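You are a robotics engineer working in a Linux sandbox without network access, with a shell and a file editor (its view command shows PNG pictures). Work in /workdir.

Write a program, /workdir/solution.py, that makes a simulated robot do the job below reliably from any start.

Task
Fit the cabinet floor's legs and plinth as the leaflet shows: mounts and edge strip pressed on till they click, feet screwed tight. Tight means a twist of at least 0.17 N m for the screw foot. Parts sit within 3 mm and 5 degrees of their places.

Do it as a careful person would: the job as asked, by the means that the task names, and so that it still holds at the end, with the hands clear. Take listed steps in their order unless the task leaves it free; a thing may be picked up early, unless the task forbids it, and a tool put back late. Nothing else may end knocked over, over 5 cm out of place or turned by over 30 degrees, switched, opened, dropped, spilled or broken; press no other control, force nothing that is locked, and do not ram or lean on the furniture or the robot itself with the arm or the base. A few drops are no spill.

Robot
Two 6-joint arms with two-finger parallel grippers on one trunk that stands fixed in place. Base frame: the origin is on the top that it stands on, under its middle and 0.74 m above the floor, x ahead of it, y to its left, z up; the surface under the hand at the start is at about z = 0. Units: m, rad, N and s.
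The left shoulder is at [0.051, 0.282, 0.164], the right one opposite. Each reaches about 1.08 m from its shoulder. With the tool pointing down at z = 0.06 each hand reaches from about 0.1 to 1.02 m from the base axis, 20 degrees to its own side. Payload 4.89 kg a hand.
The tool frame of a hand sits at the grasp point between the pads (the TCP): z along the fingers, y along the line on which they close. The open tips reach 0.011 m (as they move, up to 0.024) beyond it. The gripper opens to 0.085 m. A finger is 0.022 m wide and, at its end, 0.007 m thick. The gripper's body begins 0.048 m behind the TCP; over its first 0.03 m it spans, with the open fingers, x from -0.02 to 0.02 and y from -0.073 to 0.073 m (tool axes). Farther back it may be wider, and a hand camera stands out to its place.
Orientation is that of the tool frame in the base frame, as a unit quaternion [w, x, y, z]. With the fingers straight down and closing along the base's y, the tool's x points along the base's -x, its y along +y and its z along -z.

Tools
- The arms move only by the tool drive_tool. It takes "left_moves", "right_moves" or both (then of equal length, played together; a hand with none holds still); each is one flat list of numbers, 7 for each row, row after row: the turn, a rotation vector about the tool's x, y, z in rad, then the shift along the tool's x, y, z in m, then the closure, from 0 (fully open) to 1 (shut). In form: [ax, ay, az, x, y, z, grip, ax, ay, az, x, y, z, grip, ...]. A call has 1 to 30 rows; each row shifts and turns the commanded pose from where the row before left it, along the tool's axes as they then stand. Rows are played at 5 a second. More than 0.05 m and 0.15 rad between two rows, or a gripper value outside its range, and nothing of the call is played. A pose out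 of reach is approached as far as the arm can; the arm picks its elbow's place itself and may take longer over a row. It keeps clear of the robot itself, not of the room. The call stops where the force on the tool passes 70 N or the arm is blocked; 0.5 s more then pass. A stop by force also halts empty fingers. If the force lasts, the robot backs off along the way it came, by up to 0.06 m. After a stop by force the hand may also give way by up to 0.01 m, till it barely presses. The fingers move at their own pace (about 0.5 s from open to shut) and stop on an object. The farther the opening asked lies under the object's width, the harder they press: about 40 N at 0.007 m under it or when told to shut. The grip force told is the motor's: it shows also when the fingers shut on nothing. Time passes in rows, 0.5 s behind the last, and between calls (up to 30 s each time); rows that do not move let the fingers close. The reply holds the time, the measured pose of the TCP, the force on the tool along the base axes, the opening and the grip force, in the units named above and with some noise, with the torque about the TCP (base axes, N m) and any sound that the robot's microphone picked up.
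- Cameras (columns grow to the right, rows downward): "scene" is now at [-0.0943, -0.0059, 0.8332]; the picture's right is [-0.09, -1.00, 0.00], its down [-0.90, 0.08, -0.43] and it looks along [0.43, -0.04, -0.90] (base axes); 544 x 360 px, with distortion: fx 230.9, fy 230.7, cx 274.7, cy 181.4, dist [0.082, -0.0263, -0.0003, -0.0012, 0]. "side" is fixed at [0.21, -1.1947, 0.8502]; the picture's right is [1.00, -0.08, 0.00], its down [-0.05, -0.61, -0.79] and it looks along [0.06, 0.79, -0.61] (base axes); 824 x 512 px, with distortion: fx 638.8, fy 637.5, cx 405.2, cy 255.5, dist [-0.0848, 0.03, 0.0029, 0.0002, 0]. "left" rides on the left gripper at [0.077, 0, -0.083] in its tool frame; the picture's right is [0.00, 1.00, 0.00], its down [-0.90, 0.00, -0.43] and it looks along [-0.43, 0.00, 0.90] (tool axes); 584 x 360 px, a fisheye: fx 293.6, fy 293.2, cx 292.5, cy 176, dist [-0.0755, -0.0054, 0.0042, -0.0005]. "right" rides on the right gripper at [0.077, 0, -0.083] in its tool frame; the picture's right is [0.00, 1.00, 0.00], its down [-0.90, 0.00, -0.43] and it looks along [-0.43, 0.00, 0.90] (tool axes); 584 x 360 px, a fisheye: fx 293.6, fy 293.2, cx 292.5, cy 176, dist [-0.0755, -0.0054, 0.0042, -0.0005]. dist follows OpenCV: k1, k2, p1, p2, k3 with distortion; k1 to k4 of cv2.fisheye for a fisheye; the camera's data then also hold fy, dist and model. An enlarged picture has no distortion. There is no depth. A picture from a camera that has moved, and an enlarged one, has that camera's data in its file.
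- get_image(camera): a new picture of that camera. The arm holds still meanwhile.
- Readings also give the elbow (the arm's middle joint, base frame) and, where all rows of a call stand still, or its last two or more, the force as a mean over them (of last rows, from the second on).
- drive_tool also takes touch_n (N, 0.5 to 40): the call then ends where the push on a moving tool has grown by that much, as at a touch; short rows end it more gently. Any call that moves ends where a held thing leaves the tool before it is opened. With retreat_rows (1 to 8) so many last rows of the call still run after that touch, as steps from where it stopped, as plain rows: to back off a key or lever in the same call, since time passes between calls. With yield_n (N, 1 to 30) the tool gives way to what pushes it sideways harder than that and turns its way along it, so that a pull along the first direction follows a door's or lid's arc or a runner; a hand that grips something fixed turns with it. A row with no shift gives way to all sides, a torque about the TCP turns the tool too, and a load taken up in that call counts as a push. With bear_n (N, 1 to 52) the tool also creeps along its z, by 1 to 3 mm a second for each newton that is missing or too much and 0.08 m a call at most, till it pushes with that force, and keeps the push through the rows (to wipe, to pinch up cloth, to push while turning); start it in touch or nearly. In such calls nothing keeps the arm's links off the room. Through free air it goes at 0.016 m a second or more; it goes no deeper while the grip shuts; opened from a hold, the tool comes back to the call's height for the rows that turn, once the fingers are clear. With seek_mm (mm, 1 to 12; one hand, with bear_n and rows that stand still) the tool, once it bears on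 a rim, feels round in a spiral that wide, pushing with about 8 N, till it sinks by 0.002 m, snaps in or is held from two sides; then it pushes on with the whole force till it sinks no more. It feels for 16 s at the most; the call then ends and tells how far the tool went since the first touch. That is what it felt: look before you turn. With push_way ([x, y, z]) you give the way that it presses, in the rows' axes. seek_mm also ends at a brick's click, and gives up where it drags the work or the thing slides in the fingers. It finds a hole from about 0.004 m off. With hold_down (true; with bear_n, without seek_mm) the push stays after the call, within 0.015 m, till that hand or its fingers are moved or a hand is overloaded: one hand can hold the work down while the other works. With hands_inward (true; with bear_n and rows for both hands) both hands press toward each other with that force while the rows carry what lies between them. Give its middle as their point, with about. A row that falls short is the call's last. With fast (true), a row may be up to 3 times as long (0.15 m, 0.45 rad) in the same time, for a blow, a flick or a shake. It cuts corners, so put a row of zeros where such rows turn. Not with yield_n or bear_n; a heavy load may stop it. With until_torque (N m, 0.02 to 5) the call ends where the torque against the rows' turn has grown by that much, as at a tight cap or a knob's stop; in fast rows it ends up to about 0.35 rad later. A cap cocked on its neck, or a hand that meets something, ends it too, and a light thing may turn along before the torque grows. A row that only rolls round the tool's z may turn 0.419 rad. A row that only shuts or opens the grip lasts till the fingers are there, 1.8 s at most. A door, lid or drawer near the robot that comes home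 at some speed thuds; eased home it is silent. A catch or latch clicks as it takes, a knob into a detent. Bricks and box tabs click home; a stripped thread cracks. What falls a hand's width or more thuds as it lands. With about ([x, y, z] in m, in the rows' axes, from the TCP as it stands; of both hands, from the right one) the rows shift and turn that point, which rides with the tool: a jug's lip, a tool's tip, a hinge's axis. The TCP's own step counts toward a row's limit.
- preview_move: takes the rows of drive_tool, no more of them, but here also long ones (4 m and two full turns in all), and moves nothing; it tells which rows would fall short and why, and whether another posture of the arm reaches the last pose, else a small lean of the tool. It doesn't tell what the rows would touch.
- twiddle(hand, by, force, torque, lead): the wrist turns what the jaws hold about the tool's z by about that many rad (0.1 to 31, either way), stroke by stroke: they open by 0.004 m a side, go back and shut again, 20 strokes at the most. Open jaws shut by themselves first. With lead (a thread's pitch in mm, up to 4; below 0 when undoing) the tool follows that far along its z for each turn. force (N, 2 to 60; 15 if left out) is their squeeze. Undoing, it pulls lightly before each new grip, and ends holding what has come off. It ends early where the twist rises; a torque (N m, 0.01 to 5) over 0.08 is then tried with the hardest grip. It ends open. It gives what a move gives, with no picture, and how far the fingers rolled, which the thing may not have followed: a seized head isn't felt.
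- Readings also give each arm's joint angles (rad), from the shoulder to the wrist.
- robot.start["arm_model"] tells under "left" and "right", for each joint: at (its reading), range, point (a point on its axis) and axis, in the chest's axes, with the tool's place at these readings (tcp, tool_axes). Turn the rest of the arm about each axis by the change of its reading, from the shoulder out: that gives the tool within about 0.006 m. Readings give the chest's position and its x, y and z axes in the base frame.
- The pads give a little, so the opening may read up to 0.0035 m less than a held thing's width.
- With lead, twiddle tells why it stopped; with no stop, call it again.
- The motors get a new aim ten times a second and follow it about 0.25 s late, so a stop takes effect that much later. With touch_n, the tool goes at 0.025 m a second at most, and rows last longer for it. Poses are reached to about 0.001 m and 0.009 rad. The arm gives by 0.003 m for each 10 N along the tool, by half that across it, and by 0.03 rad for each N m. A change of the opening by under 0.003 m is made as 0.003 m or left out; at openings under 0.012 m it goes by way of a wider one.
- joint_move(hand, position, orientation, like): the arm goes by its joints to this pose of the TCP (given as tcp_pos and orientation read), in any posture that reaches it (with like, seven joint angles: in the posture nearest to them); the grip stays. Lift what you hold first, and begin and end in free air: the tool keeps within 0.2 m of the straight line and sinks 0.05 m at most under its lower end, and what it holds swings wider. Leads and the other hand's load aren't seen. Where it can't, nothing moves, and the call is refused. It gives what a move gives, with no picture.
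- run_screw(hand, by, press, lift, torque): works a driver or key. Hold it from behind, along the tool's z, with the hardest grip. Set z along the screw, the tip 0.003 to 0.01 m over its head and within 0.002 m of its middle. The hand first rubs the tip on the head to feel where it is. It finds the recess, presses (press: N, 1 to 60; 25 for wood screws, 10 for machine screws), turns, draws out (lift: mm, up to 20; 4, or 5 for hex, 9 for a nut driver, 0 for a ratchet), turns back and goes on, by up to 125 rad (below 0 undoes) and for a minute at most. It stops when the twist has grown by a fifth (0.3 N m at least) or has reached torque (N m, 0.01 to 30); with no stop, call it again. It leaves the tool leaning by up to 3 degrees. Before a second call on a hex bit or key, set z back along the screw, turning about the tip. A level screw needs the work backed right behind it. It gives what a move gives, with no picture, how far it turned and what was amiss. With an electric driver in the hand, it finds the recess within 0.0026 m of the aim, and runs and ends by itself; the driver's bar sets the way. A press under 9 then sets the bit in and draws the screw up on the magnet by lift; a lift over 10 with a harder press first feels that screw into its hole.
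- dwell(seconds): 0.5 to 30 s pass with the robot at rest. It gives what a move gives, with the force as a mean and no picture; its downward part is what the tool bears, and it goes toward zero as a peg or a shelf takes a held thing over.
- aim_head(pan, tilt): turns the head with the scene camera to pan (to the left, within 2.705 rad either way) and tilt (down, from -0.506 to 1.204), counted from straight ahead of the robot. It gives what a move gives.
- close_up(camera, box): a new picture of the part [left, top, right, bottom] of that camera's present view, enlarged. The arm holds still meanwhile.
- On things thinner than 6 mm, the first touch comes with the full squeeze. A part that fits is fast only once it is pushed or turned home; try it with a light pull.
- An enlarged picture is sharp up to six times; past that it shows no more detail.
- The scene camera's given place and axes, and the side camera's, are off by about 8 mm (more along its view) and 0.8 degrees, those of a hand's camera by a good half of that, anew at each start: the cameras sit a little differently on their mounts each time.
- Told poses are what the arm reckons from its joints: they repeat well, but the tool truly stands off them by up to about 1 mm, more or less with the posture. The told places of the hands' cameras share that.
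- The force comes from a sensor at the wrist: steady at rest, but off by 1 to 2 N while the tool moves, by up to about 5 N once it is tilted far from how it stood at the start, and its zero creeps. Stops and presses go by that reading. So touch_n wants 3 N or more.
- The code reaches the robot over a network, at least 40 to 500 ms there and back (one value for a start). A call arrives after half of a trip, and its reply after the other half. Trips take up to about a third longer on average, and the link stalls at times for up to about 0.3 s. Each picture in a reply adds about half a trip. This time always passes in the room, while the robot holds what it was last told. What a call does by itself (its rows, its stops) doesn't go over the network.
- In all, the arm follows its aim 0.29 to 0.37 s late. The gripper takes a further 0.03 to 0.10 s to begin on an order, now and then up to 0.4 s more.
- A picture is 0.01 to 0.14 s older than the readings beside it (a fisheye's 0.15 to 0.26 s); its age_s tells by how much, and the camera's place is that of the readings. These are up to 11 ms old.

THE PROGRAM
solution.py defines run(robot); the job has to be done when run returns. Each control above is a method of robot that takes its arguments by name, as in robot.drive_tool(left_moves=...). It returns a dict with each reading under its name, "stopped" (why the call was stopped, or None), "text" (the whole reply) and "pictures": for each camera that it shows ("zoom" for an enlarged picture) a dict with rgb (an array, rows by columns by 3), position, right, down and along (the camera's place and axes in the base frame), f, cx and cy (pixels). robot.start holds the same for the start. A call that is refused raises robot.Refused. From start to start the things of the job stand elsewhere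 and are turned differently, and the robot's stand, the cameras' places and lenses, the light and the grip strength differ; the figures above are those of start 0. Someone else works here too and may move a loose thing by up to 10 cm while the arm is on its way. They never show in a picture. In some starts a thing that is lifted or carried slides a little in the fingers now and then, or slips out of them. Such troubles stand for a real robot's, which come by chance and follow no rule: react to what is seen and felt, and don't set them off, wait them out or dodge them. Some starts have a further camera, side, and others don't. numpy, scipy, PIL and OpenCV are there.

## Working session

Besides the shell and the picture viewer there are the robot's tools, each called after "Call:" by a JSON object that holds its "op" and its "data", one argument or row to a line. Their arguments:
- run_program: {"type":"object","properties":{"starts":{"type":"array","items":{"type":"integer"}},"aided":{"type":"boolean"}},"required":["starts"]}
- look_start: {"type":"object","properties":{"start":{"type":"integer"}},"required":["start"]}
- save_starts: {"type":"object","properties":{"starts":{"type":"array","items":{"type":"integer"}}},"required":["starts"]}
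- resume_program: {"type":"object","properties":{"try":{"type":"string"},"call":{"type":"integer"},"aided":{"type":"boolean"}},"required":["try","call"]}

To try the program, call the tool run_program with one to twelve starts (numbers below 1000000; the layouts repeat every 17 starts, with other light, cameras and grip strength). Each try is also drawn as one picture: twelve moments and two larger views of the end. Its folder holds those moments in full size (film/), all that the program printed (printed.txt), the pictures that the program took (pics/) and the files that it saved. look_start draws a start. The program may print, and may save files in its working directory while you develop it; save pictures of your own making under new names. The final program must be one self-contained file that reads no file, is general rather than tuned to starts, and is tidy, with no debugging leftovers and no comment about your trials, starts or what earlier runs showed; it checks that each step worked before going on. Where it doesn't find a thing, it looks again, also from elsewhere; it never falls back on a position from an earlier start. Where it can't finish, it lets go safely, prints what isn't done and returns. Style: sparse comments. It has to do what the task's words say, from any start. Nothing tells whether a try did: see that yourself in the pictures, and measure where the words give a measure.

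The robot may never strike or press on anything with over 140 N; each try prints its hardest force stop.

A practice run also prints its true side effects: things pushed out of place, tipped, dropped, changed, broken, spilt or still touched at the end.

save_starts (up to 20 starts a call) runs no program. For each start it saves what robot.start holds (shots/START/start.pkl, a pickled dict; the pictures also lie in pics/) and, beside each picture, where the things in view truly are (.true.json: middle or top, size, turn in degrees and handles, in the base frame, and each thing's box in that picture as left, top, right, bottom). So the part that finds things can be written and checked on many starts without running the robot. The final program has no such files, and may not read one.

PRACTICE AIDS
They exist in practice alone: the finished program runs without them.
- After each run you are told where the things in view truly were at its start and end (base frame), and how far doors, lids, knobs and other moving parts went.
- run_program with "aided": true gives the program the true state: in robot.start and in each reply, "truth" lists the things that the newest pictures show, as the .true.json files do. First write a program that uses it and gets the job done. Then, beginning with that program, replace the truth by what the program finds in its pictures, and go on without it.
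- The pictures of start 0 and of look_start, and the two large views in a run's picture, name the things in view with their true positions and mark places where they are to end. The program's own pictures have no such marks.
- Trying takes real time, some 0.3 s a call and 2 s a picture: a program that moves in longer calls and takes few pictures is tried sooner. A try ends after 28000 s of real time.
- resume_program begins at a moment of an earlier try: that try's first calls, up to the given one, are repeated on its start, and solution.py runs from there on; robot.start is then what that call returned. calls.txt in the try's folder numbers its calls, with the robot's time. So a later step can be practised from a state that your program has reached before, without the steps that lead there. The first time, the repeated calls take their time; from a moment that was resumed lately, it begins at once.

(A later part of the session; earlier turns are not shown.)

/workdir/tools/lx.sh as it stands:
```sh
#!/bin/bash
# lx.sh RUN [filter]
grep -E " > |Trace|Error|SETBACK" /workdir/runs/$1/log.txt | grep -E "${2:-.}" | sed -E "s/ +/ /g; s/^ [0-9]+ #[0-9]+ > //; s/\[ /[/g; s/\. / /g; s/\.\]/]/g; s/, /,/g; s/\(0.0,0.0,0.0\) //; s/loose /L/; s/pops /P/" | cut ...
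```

```bash
cd /workdir && cat exp/resume.txt && cat exp/e_lock.py && cat src/l_job.py
```

```text
/workdir/runs/031_start2/ck_646.pkl

def tl(s):
    out = []
    for k in ('panel', 'board', 'clip'):
        out += [(t['tilt'], round(1000 * t['centre'][2])) for t in Spy.truth if k in t['name']][:1]
    return out
def grab(s):
    strip = s.strip.part; move = s.moves(strip, [strip.T], LIFT, True)[0]
    hand, T = move.hand, strip.T @ move.grasp @ shift(z=0.004); hand.opening = move.opening
    s.go(hand, T @ shift(z=-STAND_OFF), [T]); s.close_on(hand, strip, T, move.width); return hand
def variant(self, hand, lean2=0.025, back=0.0, load=2.6, lift=0.0025):
    hand.exit = hand.T @ shift(z=-STAND_OFF)
    end = spin(math.pi * ((self.panel.T[:3, 0] @ (hand.T @ hand.hold)[:3, 0]) < 0))
    grasp = shift(z=STRIP_SEAT) @ end @ inv(hand.hold)
    goal = lambda out, lean: self.panel.T @ shift(*PLINTH + (0, -out, lift)) @ pose(rot(X * -lean)) @ grasp
    F = lambda: np.round(self.panel.T[:3, :3].T @ (hand.reading('force') - hand.tare[0]), 1)
    hand.move(goal(0, 0), 0.001, 3); hand.zero()
    hand.move(goal(0.003, 0.05), 0.001); f1 = F()
    hand.move(goal(0.003, lean2), 0.001, 3); f2 = F()
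    if back:
        hand.rows([(0, 0, 0, *hand.T[:3, :3].T @ self.panel.T[:3, 1] * (back + max(f2[1], 0) * 0.00015) / 3)] * 3 + [np.zeros(6)] * 3)
    down = hand.T[:3, :3].T @ -self.up; n = 0
    for n in range(20):
        if hand.push() @ down < -load: break
        hand.rows([(0, 0, 0, *0.0004 * down)] + [np.zeros(6)] * 3)
    return '%s %s n%d %s' % (f1, f2, n, F())
def trial(s, tag, **k):
    try:
        hand = grab(s); text = variant(s, hand, **k); s.withdraw(hand); s.track_plinth(s.hands)
        log('> LOCK', tag, k, text, 'lean', dg(-math.asin(s.board.place[1, 2])), tl(s), 'L', s.unsnapped())
    except Setback as e: log('> FAILED', e); s.recover()
def drag(s, d):
    hand = grab(s); hand.move(moved(hand.T, 0.001 * Z), 0.001); hand.zero()
    hand.move(moved(hand.T, s.panel.T[:3, 1] * d), 0.003); log('> DRAG', np.round(hand.push(), 1)); hand.relax()
    s.panel.T = moved(s.panel.T, s.panel.T[:3, 1] * (d - 0.003)); s.withdraw(hand); s.track_plinth(s.hands); log('> DRAGGED', tl(s), dg(angle_between(s.up, Z)))
def provoke(s, slot):
    hand, _, T = s.hover(slot.part, 0.015, False); s.close_on(hand, slot.part, T, HEAD); T0 = hand.T
    for k in range(6):
        if s.unsnapped() > 0: break
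        hand.move(T0 @ pose(rot(X * 0.012 * (k + 1))), rest=3)
    hand.move(moved(T0, 0.0025 * Z), 0.001, 3); hand.press(2, -Z, 6, yield_n=1); s.withdraw(hand); log('> PROVOKED', s.unsnapped())
def work(s):
    s.survey(); s.track_plinth(s.hands)
    for k in dict(lean2=0.04), dict(back=0.0005), dict(load=6), dict(lean2=0.01), dict(load=1.5), dict(lean2=0.04, load=6): trial(s, 'tilted', **k)
    drag(s, 0.042)
    for k in {}, {}, dict(back=0.0005), dict(lean2=0.04): trial(s, '40', **k)
    drag(s, 0.035)
    for k in {}, {}: trial(s, '72', **k)
    for slot in s.feet[0], s.feet[2], s.feet[1]:
        provoke(s, slot); s.relatch(slot); log('> RELATCH', s.unsnapped())
_run2 = run
def run(robot):
    if robot.start.get('time', 0) > 1: Job.work = work
    _run2(robot)


# ---------------------------------------------------------------- the job

TIGHT, HEAD = 0.23, 0.0516
PLINTH, STRIP_SEAT = np.array([0, -0.0902, 0.0083]), 0.066
SLIDING = np.array([0.003, 0.003, 0.05, 0.005, 0.005, 0.0008])
TIPPING = np.array([0.03, 0.003, 0.005, 0.003, 0.002, 0.0007])


class Slot:
    """A part's place in the panel's frame; entry is how far above it the part first meets its mate."""

    def __init__(self, kind, place, entry, spins):
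        self.kind, self.entry, self.part, self.done = kind, entry, None, False
        self.turned, self.pops = 0.0, None
        self.places = [shift(*place) @ spin(2 * math.pi * k / spins) for k in range(spins)]
        self.place = self.places[0]


class Job(Carrier):
    def __init__(self, robot):
        super().__init__(robot)
        self.board, self.strip = Slot(BOARD, PLINTH, 0.0265, 2), Slot(STRIP, PLINTH + STRIP_SEAT * Z, 0.0125, 2)
        self.feet = [Slot(FOOT, (x, y, 0.034), 0.016, 24) for x, y in SEATS]
        self.steps = [[Slot(MOUNT, (x, y, 0), 0.011, 2) for x, y in SEATS],
                      [Slot(CLIP, (x, y, 0.0045), 0.0455, 1) for x, y in SEATS[:2]],
                      self.feet, [self.board], [self.strip]]
        self.slots = [slot for step in self.steps for slot in step]
        self.upright = False

    @property
    def up(self):
        return self.panel.T[:3, 2]

    def assembly(self):
        return [self.panel] + [slot.part for slot in self.slots if slot.part]

    def loose(self, *kinds):
        return [t for t in self.things if t.kind in kinds and t not in self.assembly()]

    def arrange(self):
        for slot in self.slots:
            if slot.part:
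                slot.part.T = self.panel.T @ slot.place

    def follow_panel(self, views):
        body, before = [t for t in self.assembly() if t.kind in (PANEL, MOUNT, FOOT)], self.panel.T
        for reach in 0.005, 0.015:
            score = support(fit(body, views, self.blockers(body), SLIDING, reach))
            if score < 0.6:
                self.panel.T = before
            self.arrange()
            if score >= 0.6:
                return True
        return False

    def track(self, views):
        """Follows the panel, which slides a little whenever it is worked on, and looks for it if it has gone."""
        if not self.follow_panel(views):
            self.views = []
            for _ in range(2):
                self.look(self.panel.T[:3, 3] + 0.04 * Z, 0.38, unlike=self.views, but=self.assembly())
            others = [t for t in self.things if t not in self.assembly()]
            for seen in [] if self.follow_panel(self.views) else find(PANEL, self.views, self.top, others, 1)[:1]:
                self.panel.T = min(seen.T, seen.T @ spin(math.pi), key=lambda T: apart(T, self.panel.T)[1])
                self.arrange()
                self.follow_panel(self.views)
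            raise Setback("the panel was not where it had been")

    def track_plinth(self, hands):
        """Measures how the board stands in its clips, which can tip on the mounts; the strip's place follows it."""
        slots, trials, views = [slot for slot in (self.board, self.strip) if slot.part], [], []
        for _ in range(2):
            views += filter(None, [self.look(slots[-1].part.centre(), 0.28, hands, views, self.assembly())])
        self.track(views)
        blockers, foot = self.blockers([slot.part for slot in slots]), self.panel.T @ shift(*PLINTH)
        for lean in -0.03, 0.02, 0.07, 0.12, 0.17:
            T = foot @ pose(rot(X * lean))
            body = [Thing(BOARD, T), Thing(STRIP, T @ shift(z=STRIP_SEAT))][:len(slots)]
            trials.append((support(fit(body, views, blockers, TIPPING, 0.004, self.panel.T[:3, :3])), body[0].T))
        score, T = max(trials, key=lambda trial: trial[0])
        if score < 0.5:
            raise Setback("the plinth is not in its clips")
        self.board.place = inv(self.panel.T) @ T
        self.strip.places = [self.board.place @ shift(z=STRIP_SEAT) @ spin(turn) for turn in (0, math.pi)]
        self.strip.place = self.strip.places[0]
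        self.arrange()
        return score

    # ------------------------------------------------------------ joining

    def line_up(self, hand, slot, target):
        """Brings the held part to just above its place, correcting by eye."""
        slot.place = min(slot.places, key=lambda place: apart(self.panel.T @ place, target)[1])
        goal = lambda height: self.panel.T @ shift(z=height) @ slot.place @ inv(hand.hold)
        self.go(hand, goal(slot.entry + 0.06), [goal(0)])
        self.track([hand.picture()])
        hand.exit = hand.T
        hand.feel(goal(slot.entry + 0.025), 6, 0.005)
        watchers = self.watch(hand)
        for _ in range(4):
            views = [h.picture() for h in watchers]
            self.follow_panel(views)
            self.check_hold(hand, views)
            T = goal(slot.entry + 0.007)
            if np.isnan(hand.solve(goal(0))[0, 0]) or not self.fits(hand, T, []):
                raise Setback(f"the {slot.kind.name} has shifted too far in the fingers")
            dist, angle = apart(hand.T, T)
            hand.move(T, 0.01)
            if dist < 0.0015 and angle < 0.03:
                break
        hand.zero()

    def height(self, hand, slot):
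        """How far the held part is above its place."""
        return (inv(self.panel.T @ slot.place) @ hand.T @ hand.hold)[2, 3]

    def lower(self, hand, slot, height, force=5):
        hand.feel(moved(hand.T, self.up * (height - self.height(hand, slot))), force, 0.003)
        return self.height(hand, slot)

    def sink(self, hand, slot, height, **options):
        """Presses lightly until the held part is down at a height or sinks no more."""
        before = self.height(hand, slot)
        for _ in range(6):
            hand.press(10, -self.up, **options)
            now = self.height(hand, slot)
            if now < height or now > before - 0.002:
                return now
            before = now
        return before

    def click_in(self, hand, slot):
        self.lower(hand, slot, slot.entry - 0.004)
        snaps = self.state["snaps"]
        if self.sink(hand, slot, 0.005) > slot.entry - 0.004:
            hand.press(20, -self.up, seek_mm=4)
        for force in 32, 42, 52:
            if self.state["snaps"] == snaps and -0.004 < self.height(hand, slot) < slot.entry - 0.003:
                hand.press(force, -self.up, 8)
        hand.relax()
        return self.state["snaps"] > snaps

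    def cap(self, hand, slot):
        """Once the strip has been pressed hard it is never lifted again, for the board might come with it."""
        self.lower(hand, slot, slot.entry - 0.004)
        if self.sink(hand, slot, 0.0038, yield_n=2) > 0.0038:
            hand.press(12, -self.up, seek_mm=4)
            if self.sink(hand, slot, 0.0038, yield_n=2) > 0.0038:
                return False
        self.bear_on_strip(hand, [32])
        hand.hold = inv(hand.T) @ moved(hand.T @ hand.hold, -self.up * self.height(hand, slot))
        return True

    def slide_on(self, hand, slot):
        if self.lower(hand, slot, -0.001) > 0.002 and self.sink(hand, slot, 0.002) > slot.entry - 0.004:
            hand.press(12, -self.up, seek_mm=3)
        if 0.002 < self.height(hand, slot) < slot.entry - 0.004:
            self.sink(hand, slot, 0.002)
        hand.relax()
        return self.height(hand, slot) < 0.003

    def drop_in(self, hand, slot):
        """A foot is let go just above its thread, which would jerk the mount loose if the foot were held."""
        return self.lower(hand, slot, 0.0138, 4) < 0.0148

    def seat(self, hand, slot, target):
        engage = {MOUNT: self.click_in, CLIP: self.slide_on, FOOT: self.drop_in, BOARD: self.slide_on, STRIP: self.cap}
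        for _ in range(3):
            self.line_up(hand, slot, target)
            if engage[slot.kind](hand, slot):
                break
            hand.relax()
            hand.leave()
            if slot.kind is STRIP:
                self.track_plinth([hand.other])
        else:
            raise Setback(f"a {slot.kind.name} did not go in")
        slot.part, slot.done, hand.load = hand.load, slot.kind is not FOOT, None
        if slot.kind is FOOT:
            slot.place, slot.turned = shift(z=0.012) @ slot.place, 0.0
        if slot.kind is STRIP and self.unsnapped() <= 0:
            self.straighten(hand)
        else:
            hand.relax()
        self.withdraw(hand)

    def withdraw(self, hand):
        self.arrange()
        self.let_go(hand)
        self.track([hand.picture()])

    # ------------------------------------------------------------ the plinth

    def bear_on_strip(self, hand, forces):
        """Pushes the strip toward the bases of the mounts; a push straight down would lever them out."""
        snaps, aim = self.state["snaps"], (0, SEATS[0][1] - 0.017, 0)
        way = unit(apply(self.panel.T, aim) - apply(self.panel.T @ self.strip.place, (0, 0, 0.015)))
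        for force in forces:
            if self.state["snaps"] == snaps:
                hand.press(force, way, 8, yield_n=2)
        if self.state["snaps"] > snaps:
            self.strip.pops = self.state["pops"]
        hand.press(2, -self.up, 8, yield_n=2)

    def press_strip(self):
        """Presses the strip home with the fingertips."""
        self.track_plinth(self.hands)
        strip = self.strip.part
        tips = Grasps(STRIP, 0.004, [((x, 0, 0.019), a, 0, 0, 12 * abs(x)) for x in (0, 0.03, -0.03) for a in (0, 90)])
        costs = [self.holds(hand, strip, tips, [strip.T], tips.cost, LIFT, 0)[0] for hand in self.hands]
        if not np.isfinite(costs).any():
            raise NoWay("there is no room to press on the strip")
        n, k = np.unravel_index(np.argmin(costs), np.shape(costs))
        hand, T = self.hands[n], strip.T @ tips.T[k]
        hand.opening = 0
        self.go(hand, moved(T, 0.04 * Z), [T])
        hand.exit = hand.T
        hand.move(moved(T, 0.012 * Z))
        if hand.feel(moved(T, -0.01 * Z), 4, 0.003):
            self.bear_on_strip(hand, [12, 32, 42])
        hand.leave()

    def straighten(self, hand):
        """Draws the gripped plinth outward until the clips' rings bear on the mounts, and eases its weight onto
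        them there; let go in any other way, it tips the clips."""
        hand.exit = hand.T @ shift(z=-STAND_OFF)
        end = spin(math.pi * ((self.panel.T[:3, 0] @ (hand.T @ hand.hold)[:3, 0]) < 0))
        grasp = shift(z=STRIP_SEAT) @ end @ inv(hand.hold)
        goal = lambda out, lean: self.panel.T @ shift(*PLINTH + (0, -out, 0.0025)) @ pose(rot(X * -lean)) @ grasp
        hand.move(goal(0, 0), 0.001, 3)
        hand.zero()
        hand.move(goal(0.003, 0.05), 0.001)
        hand.move(goal(0.003, 0.025), 0.001, 3)
        down = hand.T[:3, :3].T @ -self.up
        for _ in range(15):
            if hand.push() @ down < -2.6:
                break
            hand.rows([(0, 0, 0, *0.0004 * down)] + [np.zeros(6)] * 3)

    def true_up(self):
        """Checks that the plinth stands upright, and grips it again if it does not."""
        self.track_plinth(self.hands)
        off, lean = apart(self.board.place @ shift(z=0.039), shift(*PLINTH + 0.039 * Z))
        self.upright, strip = off < 0.003 and lean < 0.04, self.strip.part
        if not self.upright:
            move = self.moves(strip, [strip.T], LIFT, True)[0]
            if not move:
                raise NoWay("there is no room to grip the plinth")
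            hand, T = move.hand, strip.T @ move.grasp @ shift(z=0.004)
            hand.opening = move.opening
            self.go(hand, T @ shift(z=-STAND_OFF), [T])
            self.close_on(hand, strip, T, move.width)
            self.straighten(hand)
            self.withdraw(hand)

    # ------------------------------------------------------------ the feet

    def free_arc(self, hand, foot, T, depth):
        """Postures along the longest tightening stroke about a tool pose that is free down to a depth."""
        rolls = np.linspace(hand.high[5], hand.low[5], 60)[::hand.sign]
        levels = [np.fmax(*hand.solve([moved(T, Z * -down) @ spin(a) for a in (0, 1)])) for down in (0, depth)]
        postures = np.repeat(np.array(levels)[:, None], 60, 1)
        postures[..., 5] = rolls
        free = (hand.clearance(postures, self.solids(hand, [foot]), hand_balls(0.064)).reshape(2, -1) > 0.004).all(0)
        edges = np.flatnonzero(np.diff(np.r_[0, free, 0])).reshape(-1, 2)
        first, last = max(edges, key=lambda e: e[1] - e[0], default=(0, 0))
        return postures[0, first:last]

    def hover(self, foot, depth, turning):
        """Brings a hand straight above a foot in its mount; returns it, its free stroke and its grip on the head."""
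        grasp = self.grasps[FOOT][0].T[0]
        arcs = [(self.free_arc(hand, foot, foot.T @ grasp, depth), hand) for hand in self.hands]
        arc, hand = max(arcs, key=lambda a: len(a[0]) - 2 * np.abs(a[0][:1] - a[1].q)[:, :3].sum())
        if len(arc) < (8 if turning else 1):
            raise NoWay("there is no room to grip a foot")
        postures = arc[1:-1:6] if turning else arc[len(arc) // 2:][:1]
        grasp = inv(foot.T) @ hand.tool(postures[0])
        hand.opening = 0.066
        self.go(hand, foot.T @ grasp @ shift(z=-0.055), [hand.tool(q) for q in postures])
        self.track([hand.picture()])
        return hand, arc, foot.T @ grasp

    def screw(self, slot):
        hand, arc, T = self.hover(slot.part, 0.015, True)
        self.close_on(hand, slot.part, T, HEAD)
        while not self.stroke(hand, slot, hand.sign * (hand.q[5] - arc[-1, 5])):
            if slot.turned > 24:
                raise Setback("a foot turns without getting tight")
            spring = hand.push() * GIVE * Z
            hand.grip(0.064)
            hand.rows([(0, 0, 0, *spring)])
            hand.roll(hand.sign * (hand.q[5] - arc[0, 5]), rest=1)
            hand.grip(HEAD - SQUEEZE)
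        slot.place, slot.done = shift(z=0.034 - slot.place[2, 3]) @ slot.place, True
        self.withdraw(hand)

    def stroke(self, hand, slot, angle):
        """Turns the gripped foot by up to an angle, slowly near the end of its thread; tells whether it is tight.
        The push is kept until the fingers open, so that the mount cannot rise."""
        angle = min(angle, max(24.1 - slot.turned, 0.5))
        fast = float(np.clip(17.0 - slot.turned, 0, max(angle, 0)))
        for part, step, force in (fast, 0.25, 8), (angle - fast, 0.08, 10):
            if part > 0.05:
                before = hand.q[5]
                stopped = hand.roll(part, step, bear_n=force, until_torque=0.16)
                slot.turned += hand.sign * (before - hand.q[5])
                if stopped and self.tighten(hand):
                    return True
        return False

    def tighten(self, hand):
        twists = []
        for _ in range(7):
            hand.roll(0.04, 0.02, 2, bear_n=10)
            twists.append(hand.twist())
            if len(twists) > 2 and np.mean(twists[-3:]) > TIGHT:
                return True
        return False

    def unsnapped(self):
        fitted = sum(slot.done for slot in self.slots if slot.kind in (MOUNT, STRIP))
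        return fitted - self.state["snaps"] + self.state["pops"]

    def relatch(self, slot):
        """A mount that has popped takes again once the fingers, reaching past its foot, lift it and push it home."""
        hand, _, T = self.hover(slot.part, 0.04, False)
        hand.exit = hand.T
        hand.move(T @ shift(z=-0.01))
        hand.feel(T @ shift(z=0.04), 4)
        hand.zero()
        hand.grip(HEAD - SQUEEZE)
        hand.move(moved(hand.T, 0.0035 * self.up), 0.001, 3)
        for force in 8, 18, 25, 32:
            if self.unsnapped() > 0 or force < 10:
                hand.press(force, -self.up, 6, yield_n=1)
        hand.press(2, -self.up, 6, yield_n=1)
        slot.pops = self.state["pops"]
        hand.grip(0.07, 2)
        hand.move(T)
        self.withdraw(hand)

    def secure(self, near):
        """Goes over the push fits, the nearest first, until as many have snapped home as there should be."""
        for slot in sorted(self.feet + [self.strip], key=lambda slot: apart(slot.place, near.place)[0]):
            if slot.done and self.unsnapped() > 0 and slot.pops != self.state["pops"]:
                self.press_strip() if slot is self.strip else self.relatch(slot)

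    # ------------------------------------------------------------ the order of work

    def carry(self, move, slot):
        if self.take(move):
            if move.final:
                self.seat(move.hand, slot, move.target)
            else:
                self.set_down(move.hand, move.target)

    def next_move(self, slot):
        """The move that brings a part nearer to a slot, or else one that gets another part out of the way."""
        things, rise = self.loose(slot.kind), slot.entry + 0.06
        targets = [self.panel.T @ place for place in slot.places]
        others = self.loose(MOUNT, CLIP, FOOT, STRIP)
        space = np.vstack([slot.kind.balls(moved(targets[0], Z * up))[:, :3] for up in (0, 0.02, 0.04)])
        for thing in others:
            if gaps(thing.solids(), space).min() < 0.005 or self.panel.solids()[0].distance(thing.centre() * (1, 1, 0.3)) < 0:
                return self.plan([thing], targets, rise) if thing in things else self.detour(thing, [], rise)
        move = self.plan(things, targets, rise)
        places = np.array([t.centre() for t in things] + [targets[0][:3, 3]])
        for thing in sorted(others, key=lambda t: gaps(t.solids(), places, most=0.3).min())[:0 if move else 6]:
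            self.things.remove(thing)
            helps = thing not in things and self.plan(things, targets, rise)
            self.things.append(thing)
            move = helps and self.detour(thing, [], rise)
            if move:
                break
        return move

    def advance(self, slot):
        """Makes one move toward filling a slot."""
        if not slot.part:
            if not self.loose(slot.kind):
                self.search(slot.kind, self.last_seen.get(slot.kind, self.panel.centre()))
            if not self.loose(slot.kind):
                raise Setback(f"a {slot.kind.name} was not found")
            move = self.next_move(slot)
            if not move:
                for thing in self.loose(slot.kind):
                    self.review(thing, [])
                raise NoWay(f"no way was found to move a {slot.kind.name}")
            self.carry(move, slot)
        if slot.part and not slot.done:
            self.screw(slot)

    def persist(self, action, finished=None, tries=3):
        """Repeats an action, recovering from setbacks, until it has led to its end or else has run through once."""
        for _ in range(tries):
            if finished and finished():
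                break
            try:
                self.recover()
                action()
                if not finished:
                    break
            except Setback as setback:
                print(f"Setback: {setback}")

    def fill(self, slot):
        self.persist(lambda: self.advance(slot), lambda: slot.done, 10)
        return slot.done

    def check(self, slot):
        """Makes good what the last step may have disturbed."""
        for _ in range(3 if self.strip.done else 1):
            self.persist(lambda: self.secure(slot), lambda: self.unsnapped() <= 0)
            if self.strip.done:
                self.upright = False
                self.persist(self.true_up, lambda: self.upright, 7)
            elif self.board.done:
                self.persist(lambda: self.track_plinth(self.hands))
            if self.unsnapped() <= 0:
                break

    def work(self):
        self.survey()
        for step in self.steps:
            away = lambda slot: min(np.linalg.norm((self.panel.T @ slot.place)[:3, 3] - h.shoulder) for h in self.hands)
            for slot in sorted(step, key=away, reverse=True):
                if not self.fill(slot):
                    return
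                self.check(slot)

    def finish(self):
        for hand in self.hands:
            self.persist(lambda: self.park(hand))

    def faults(self):
        faults = [f"a {slot.kind.name} is not fitted" for slot in self.slots if not slot.done]
        faults += ["a mount or the strip has not clicked home"] * (self.unsnapped() > 0)
        return faults + ["the plinth does not stand true"] * (self.strip.done and not self.upright)


def run(robot):
    job = Job(robot)
    for part in job.work, job.finish:
        try:
            part()
        except (Setback, robot.Refused) as setback:
            print(f"Stopped: {setback}")
    print("Not done: " + "; ".join(job.faults()) if job.faults() else "All parts are fitted.")
```

Call:
{"op": "resume_program", "data": {
  "try": "031_start2",
  "call": 646,
  "aided": true
}}

```text
start 2: the program ran to its end; ended at 2168 s after 380 calls; force stops 0; side effects: none; picture: runs/033_start2/film.png
truly, at the start (base frame, m): cabinet floor panel middle [0.199, 0.16, 0.012], turned -84.0 degrees; plinth clip middle [0.546, 0.557, 0.015], turned 31.0 degrees; plinth clip middle [0.51, -0.227, 0.015], turned 22.0 degrees; plinth board middle [0.34, 0.36, 0.047], turned 0.0 degrees; leg mount middle [0.387, 0.245, 0.023], turned -96.0 degrees; screw foot middle [0.403, 0.472, 0.028], turned 117.0 degrees; leg mount middle [0.145, -0.176, 0.02], turned -82.0 degrees; screw foot middle [0.229, -0.292, 0.028], turned -164.0 degrees; leg mount middle [0.174, 0.549, 0.02], turned 49.0 degrees; screw foot middle [0.472, 0.297, 0.028], turned 107.0 degrees; leg mount middle [0.438, 0.102, 0.023], turned -3.0 degrees; screw foot middle [0.34, -0.335, 0.028], turned -26.0 degrees; plinth edge strip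 middle [0.351, -0.07, 0.008], turned -2.0 degrees; leaflet middle [0.629, 0.091, 0.133], turned -93.0 degrees
truly, at the end (base frame, m): cabinet floor panel middle [0.235, 0.164, 0.013], turned -85.0 degrees; plinth clip middle [0.177, 0.053, 0.041], turned -85.0 degrees; plinth clip middle [0.158, 0.262, 0.04], turned -85.0 degrees; plinth board middle [0.139, 0.156, 0.064], turned 95.0 degrees; leg mount middle [0.276, 0.274, 0.042], turned -86.0 degrees; screw foot middle [0.274, 0.274, 0.085], turned 89.0 degrees; leg mount middle [0.192, 0.055, 0.04], turned -85.0 degrees; screw foot middle [0.171, 0.264, 0.082], turned -127.0 degrees; leg mount middle [0.172, 0.264, 0.039], turned 95.0 degrees; screw foot middle [0.294, 0.064, 0.086], turned 150.0 degrees; leg mount middle [0.295, 0.064, 0.043], turned -86.0 degrees; screw foot middle [0.19, 0.055, 0.083], turned 60.0 degrees; plinth edge strip middle [0.133, 0.155, 0.099], turned 95.0 degrees
Not done: the plinth does not stand true
```

```bash
cd /workdir && tools/lx.sh 033_start2 | cut -c1-260
```

```text
LOCK tilted {'lean2': 0.04} [0 3 -0.2] [-0.5 5.2 1.1] n4 [-1.2 5 3 ] lean 7.2 [(1,12),(9,64),(8,40)] L 0
LOCK tilted {'back': 0.0005} [0.3 1.2 -0.7] [-0.6 3.8 0.5] n6 [0.2 2.3 4.5] lean 7.8 [(1,12),(10,64),(8,40)] L 0
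LOCK tilted {'load': 6} [-0.1 0.8 -0.2] [0.1 3.8 -0.1] n8 [0.8 1.8 7.2] lean 7.5 [(1,12),(9,64),(8,40)] L 0
LOCK tilted {'lean2': 0.01} [0 0.2 -0.4] [-0.3 3.8 0.9] n6 [-1.1 1.5 5 ] lean 5.9 [(1,12),(8,64),(7,40)] L 0
LOCK tilted {'load': 1.5} [1.3 1.8 -0.7] [-0.4 3.8 -0.5] n4 [-1 3.1 4.2] lean 7.9 [(1,12),(10,64),(8,40)] L 0
LOCK tilted {'lean2': 0.04,'load': 6} [-0.1 2.2 1.2] [-0.2 3.5 0.1] n9 [-0.7 2.5 8.2] lean 8.4 [(1,12),(10,64),(8,40)] L 0
DRAG [-0.6 -12.5 -13.2]
DRAGGED [(2,12),(10,64),(8,40)] 2.0
LOCK 40 {} [0.5 0.2 0.2] [0.4 2.4 0.1] n6 [-0.2 2.7 4.5] lean 7.3 [(2,12),(9,64),(8,40)] L 0
LOCK 40 {} [-0.3 2 -0.6] [0.2 4.2 -0.5] n8 [1 3 3.2] lean 8.0 [(2,12),(10,64),(8,40)] L 0
LOCK 40 {'back': 0.0005} [-0.1 2 -0.5] [-0.6 3.8 -0.6] n7 [-0 0.5 4.8] lean 8.2 [(2,12),(10,64),(8,40)] L 0
LOCK 40 {'lean2': 0.04} [0.2 2 -0.7] [-0.1 3.8 -0.2] n6 [0.7 3.6 3.7] lean 8.0 [(2,12),(10,64),(8,40)] L 0
DRAG [2.1 -10.5 -8.4]
DRAGGED [(2,13),(10,64),(9,41)] 2.2
LOCK 72 {} [1.3 1.5 0.3] [1.4 3.9 -1.3] n8 [0.5 1.2 5.2] lean 7.5 [(0,12),(8,67),(7,42)] L 0
LOCK 72 {} [-0.1 1.4 -0.1] [-0.2 3.4 0.7] n12 [0.2 1.9 5.1] lean 6.3 [(0,12),(7,67),(7,42)] L 0
PROVOKED 1
RELATCH 0
PROVOKED 0
RELATCH 0
PROVOKED 1
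RELATCH 0
```

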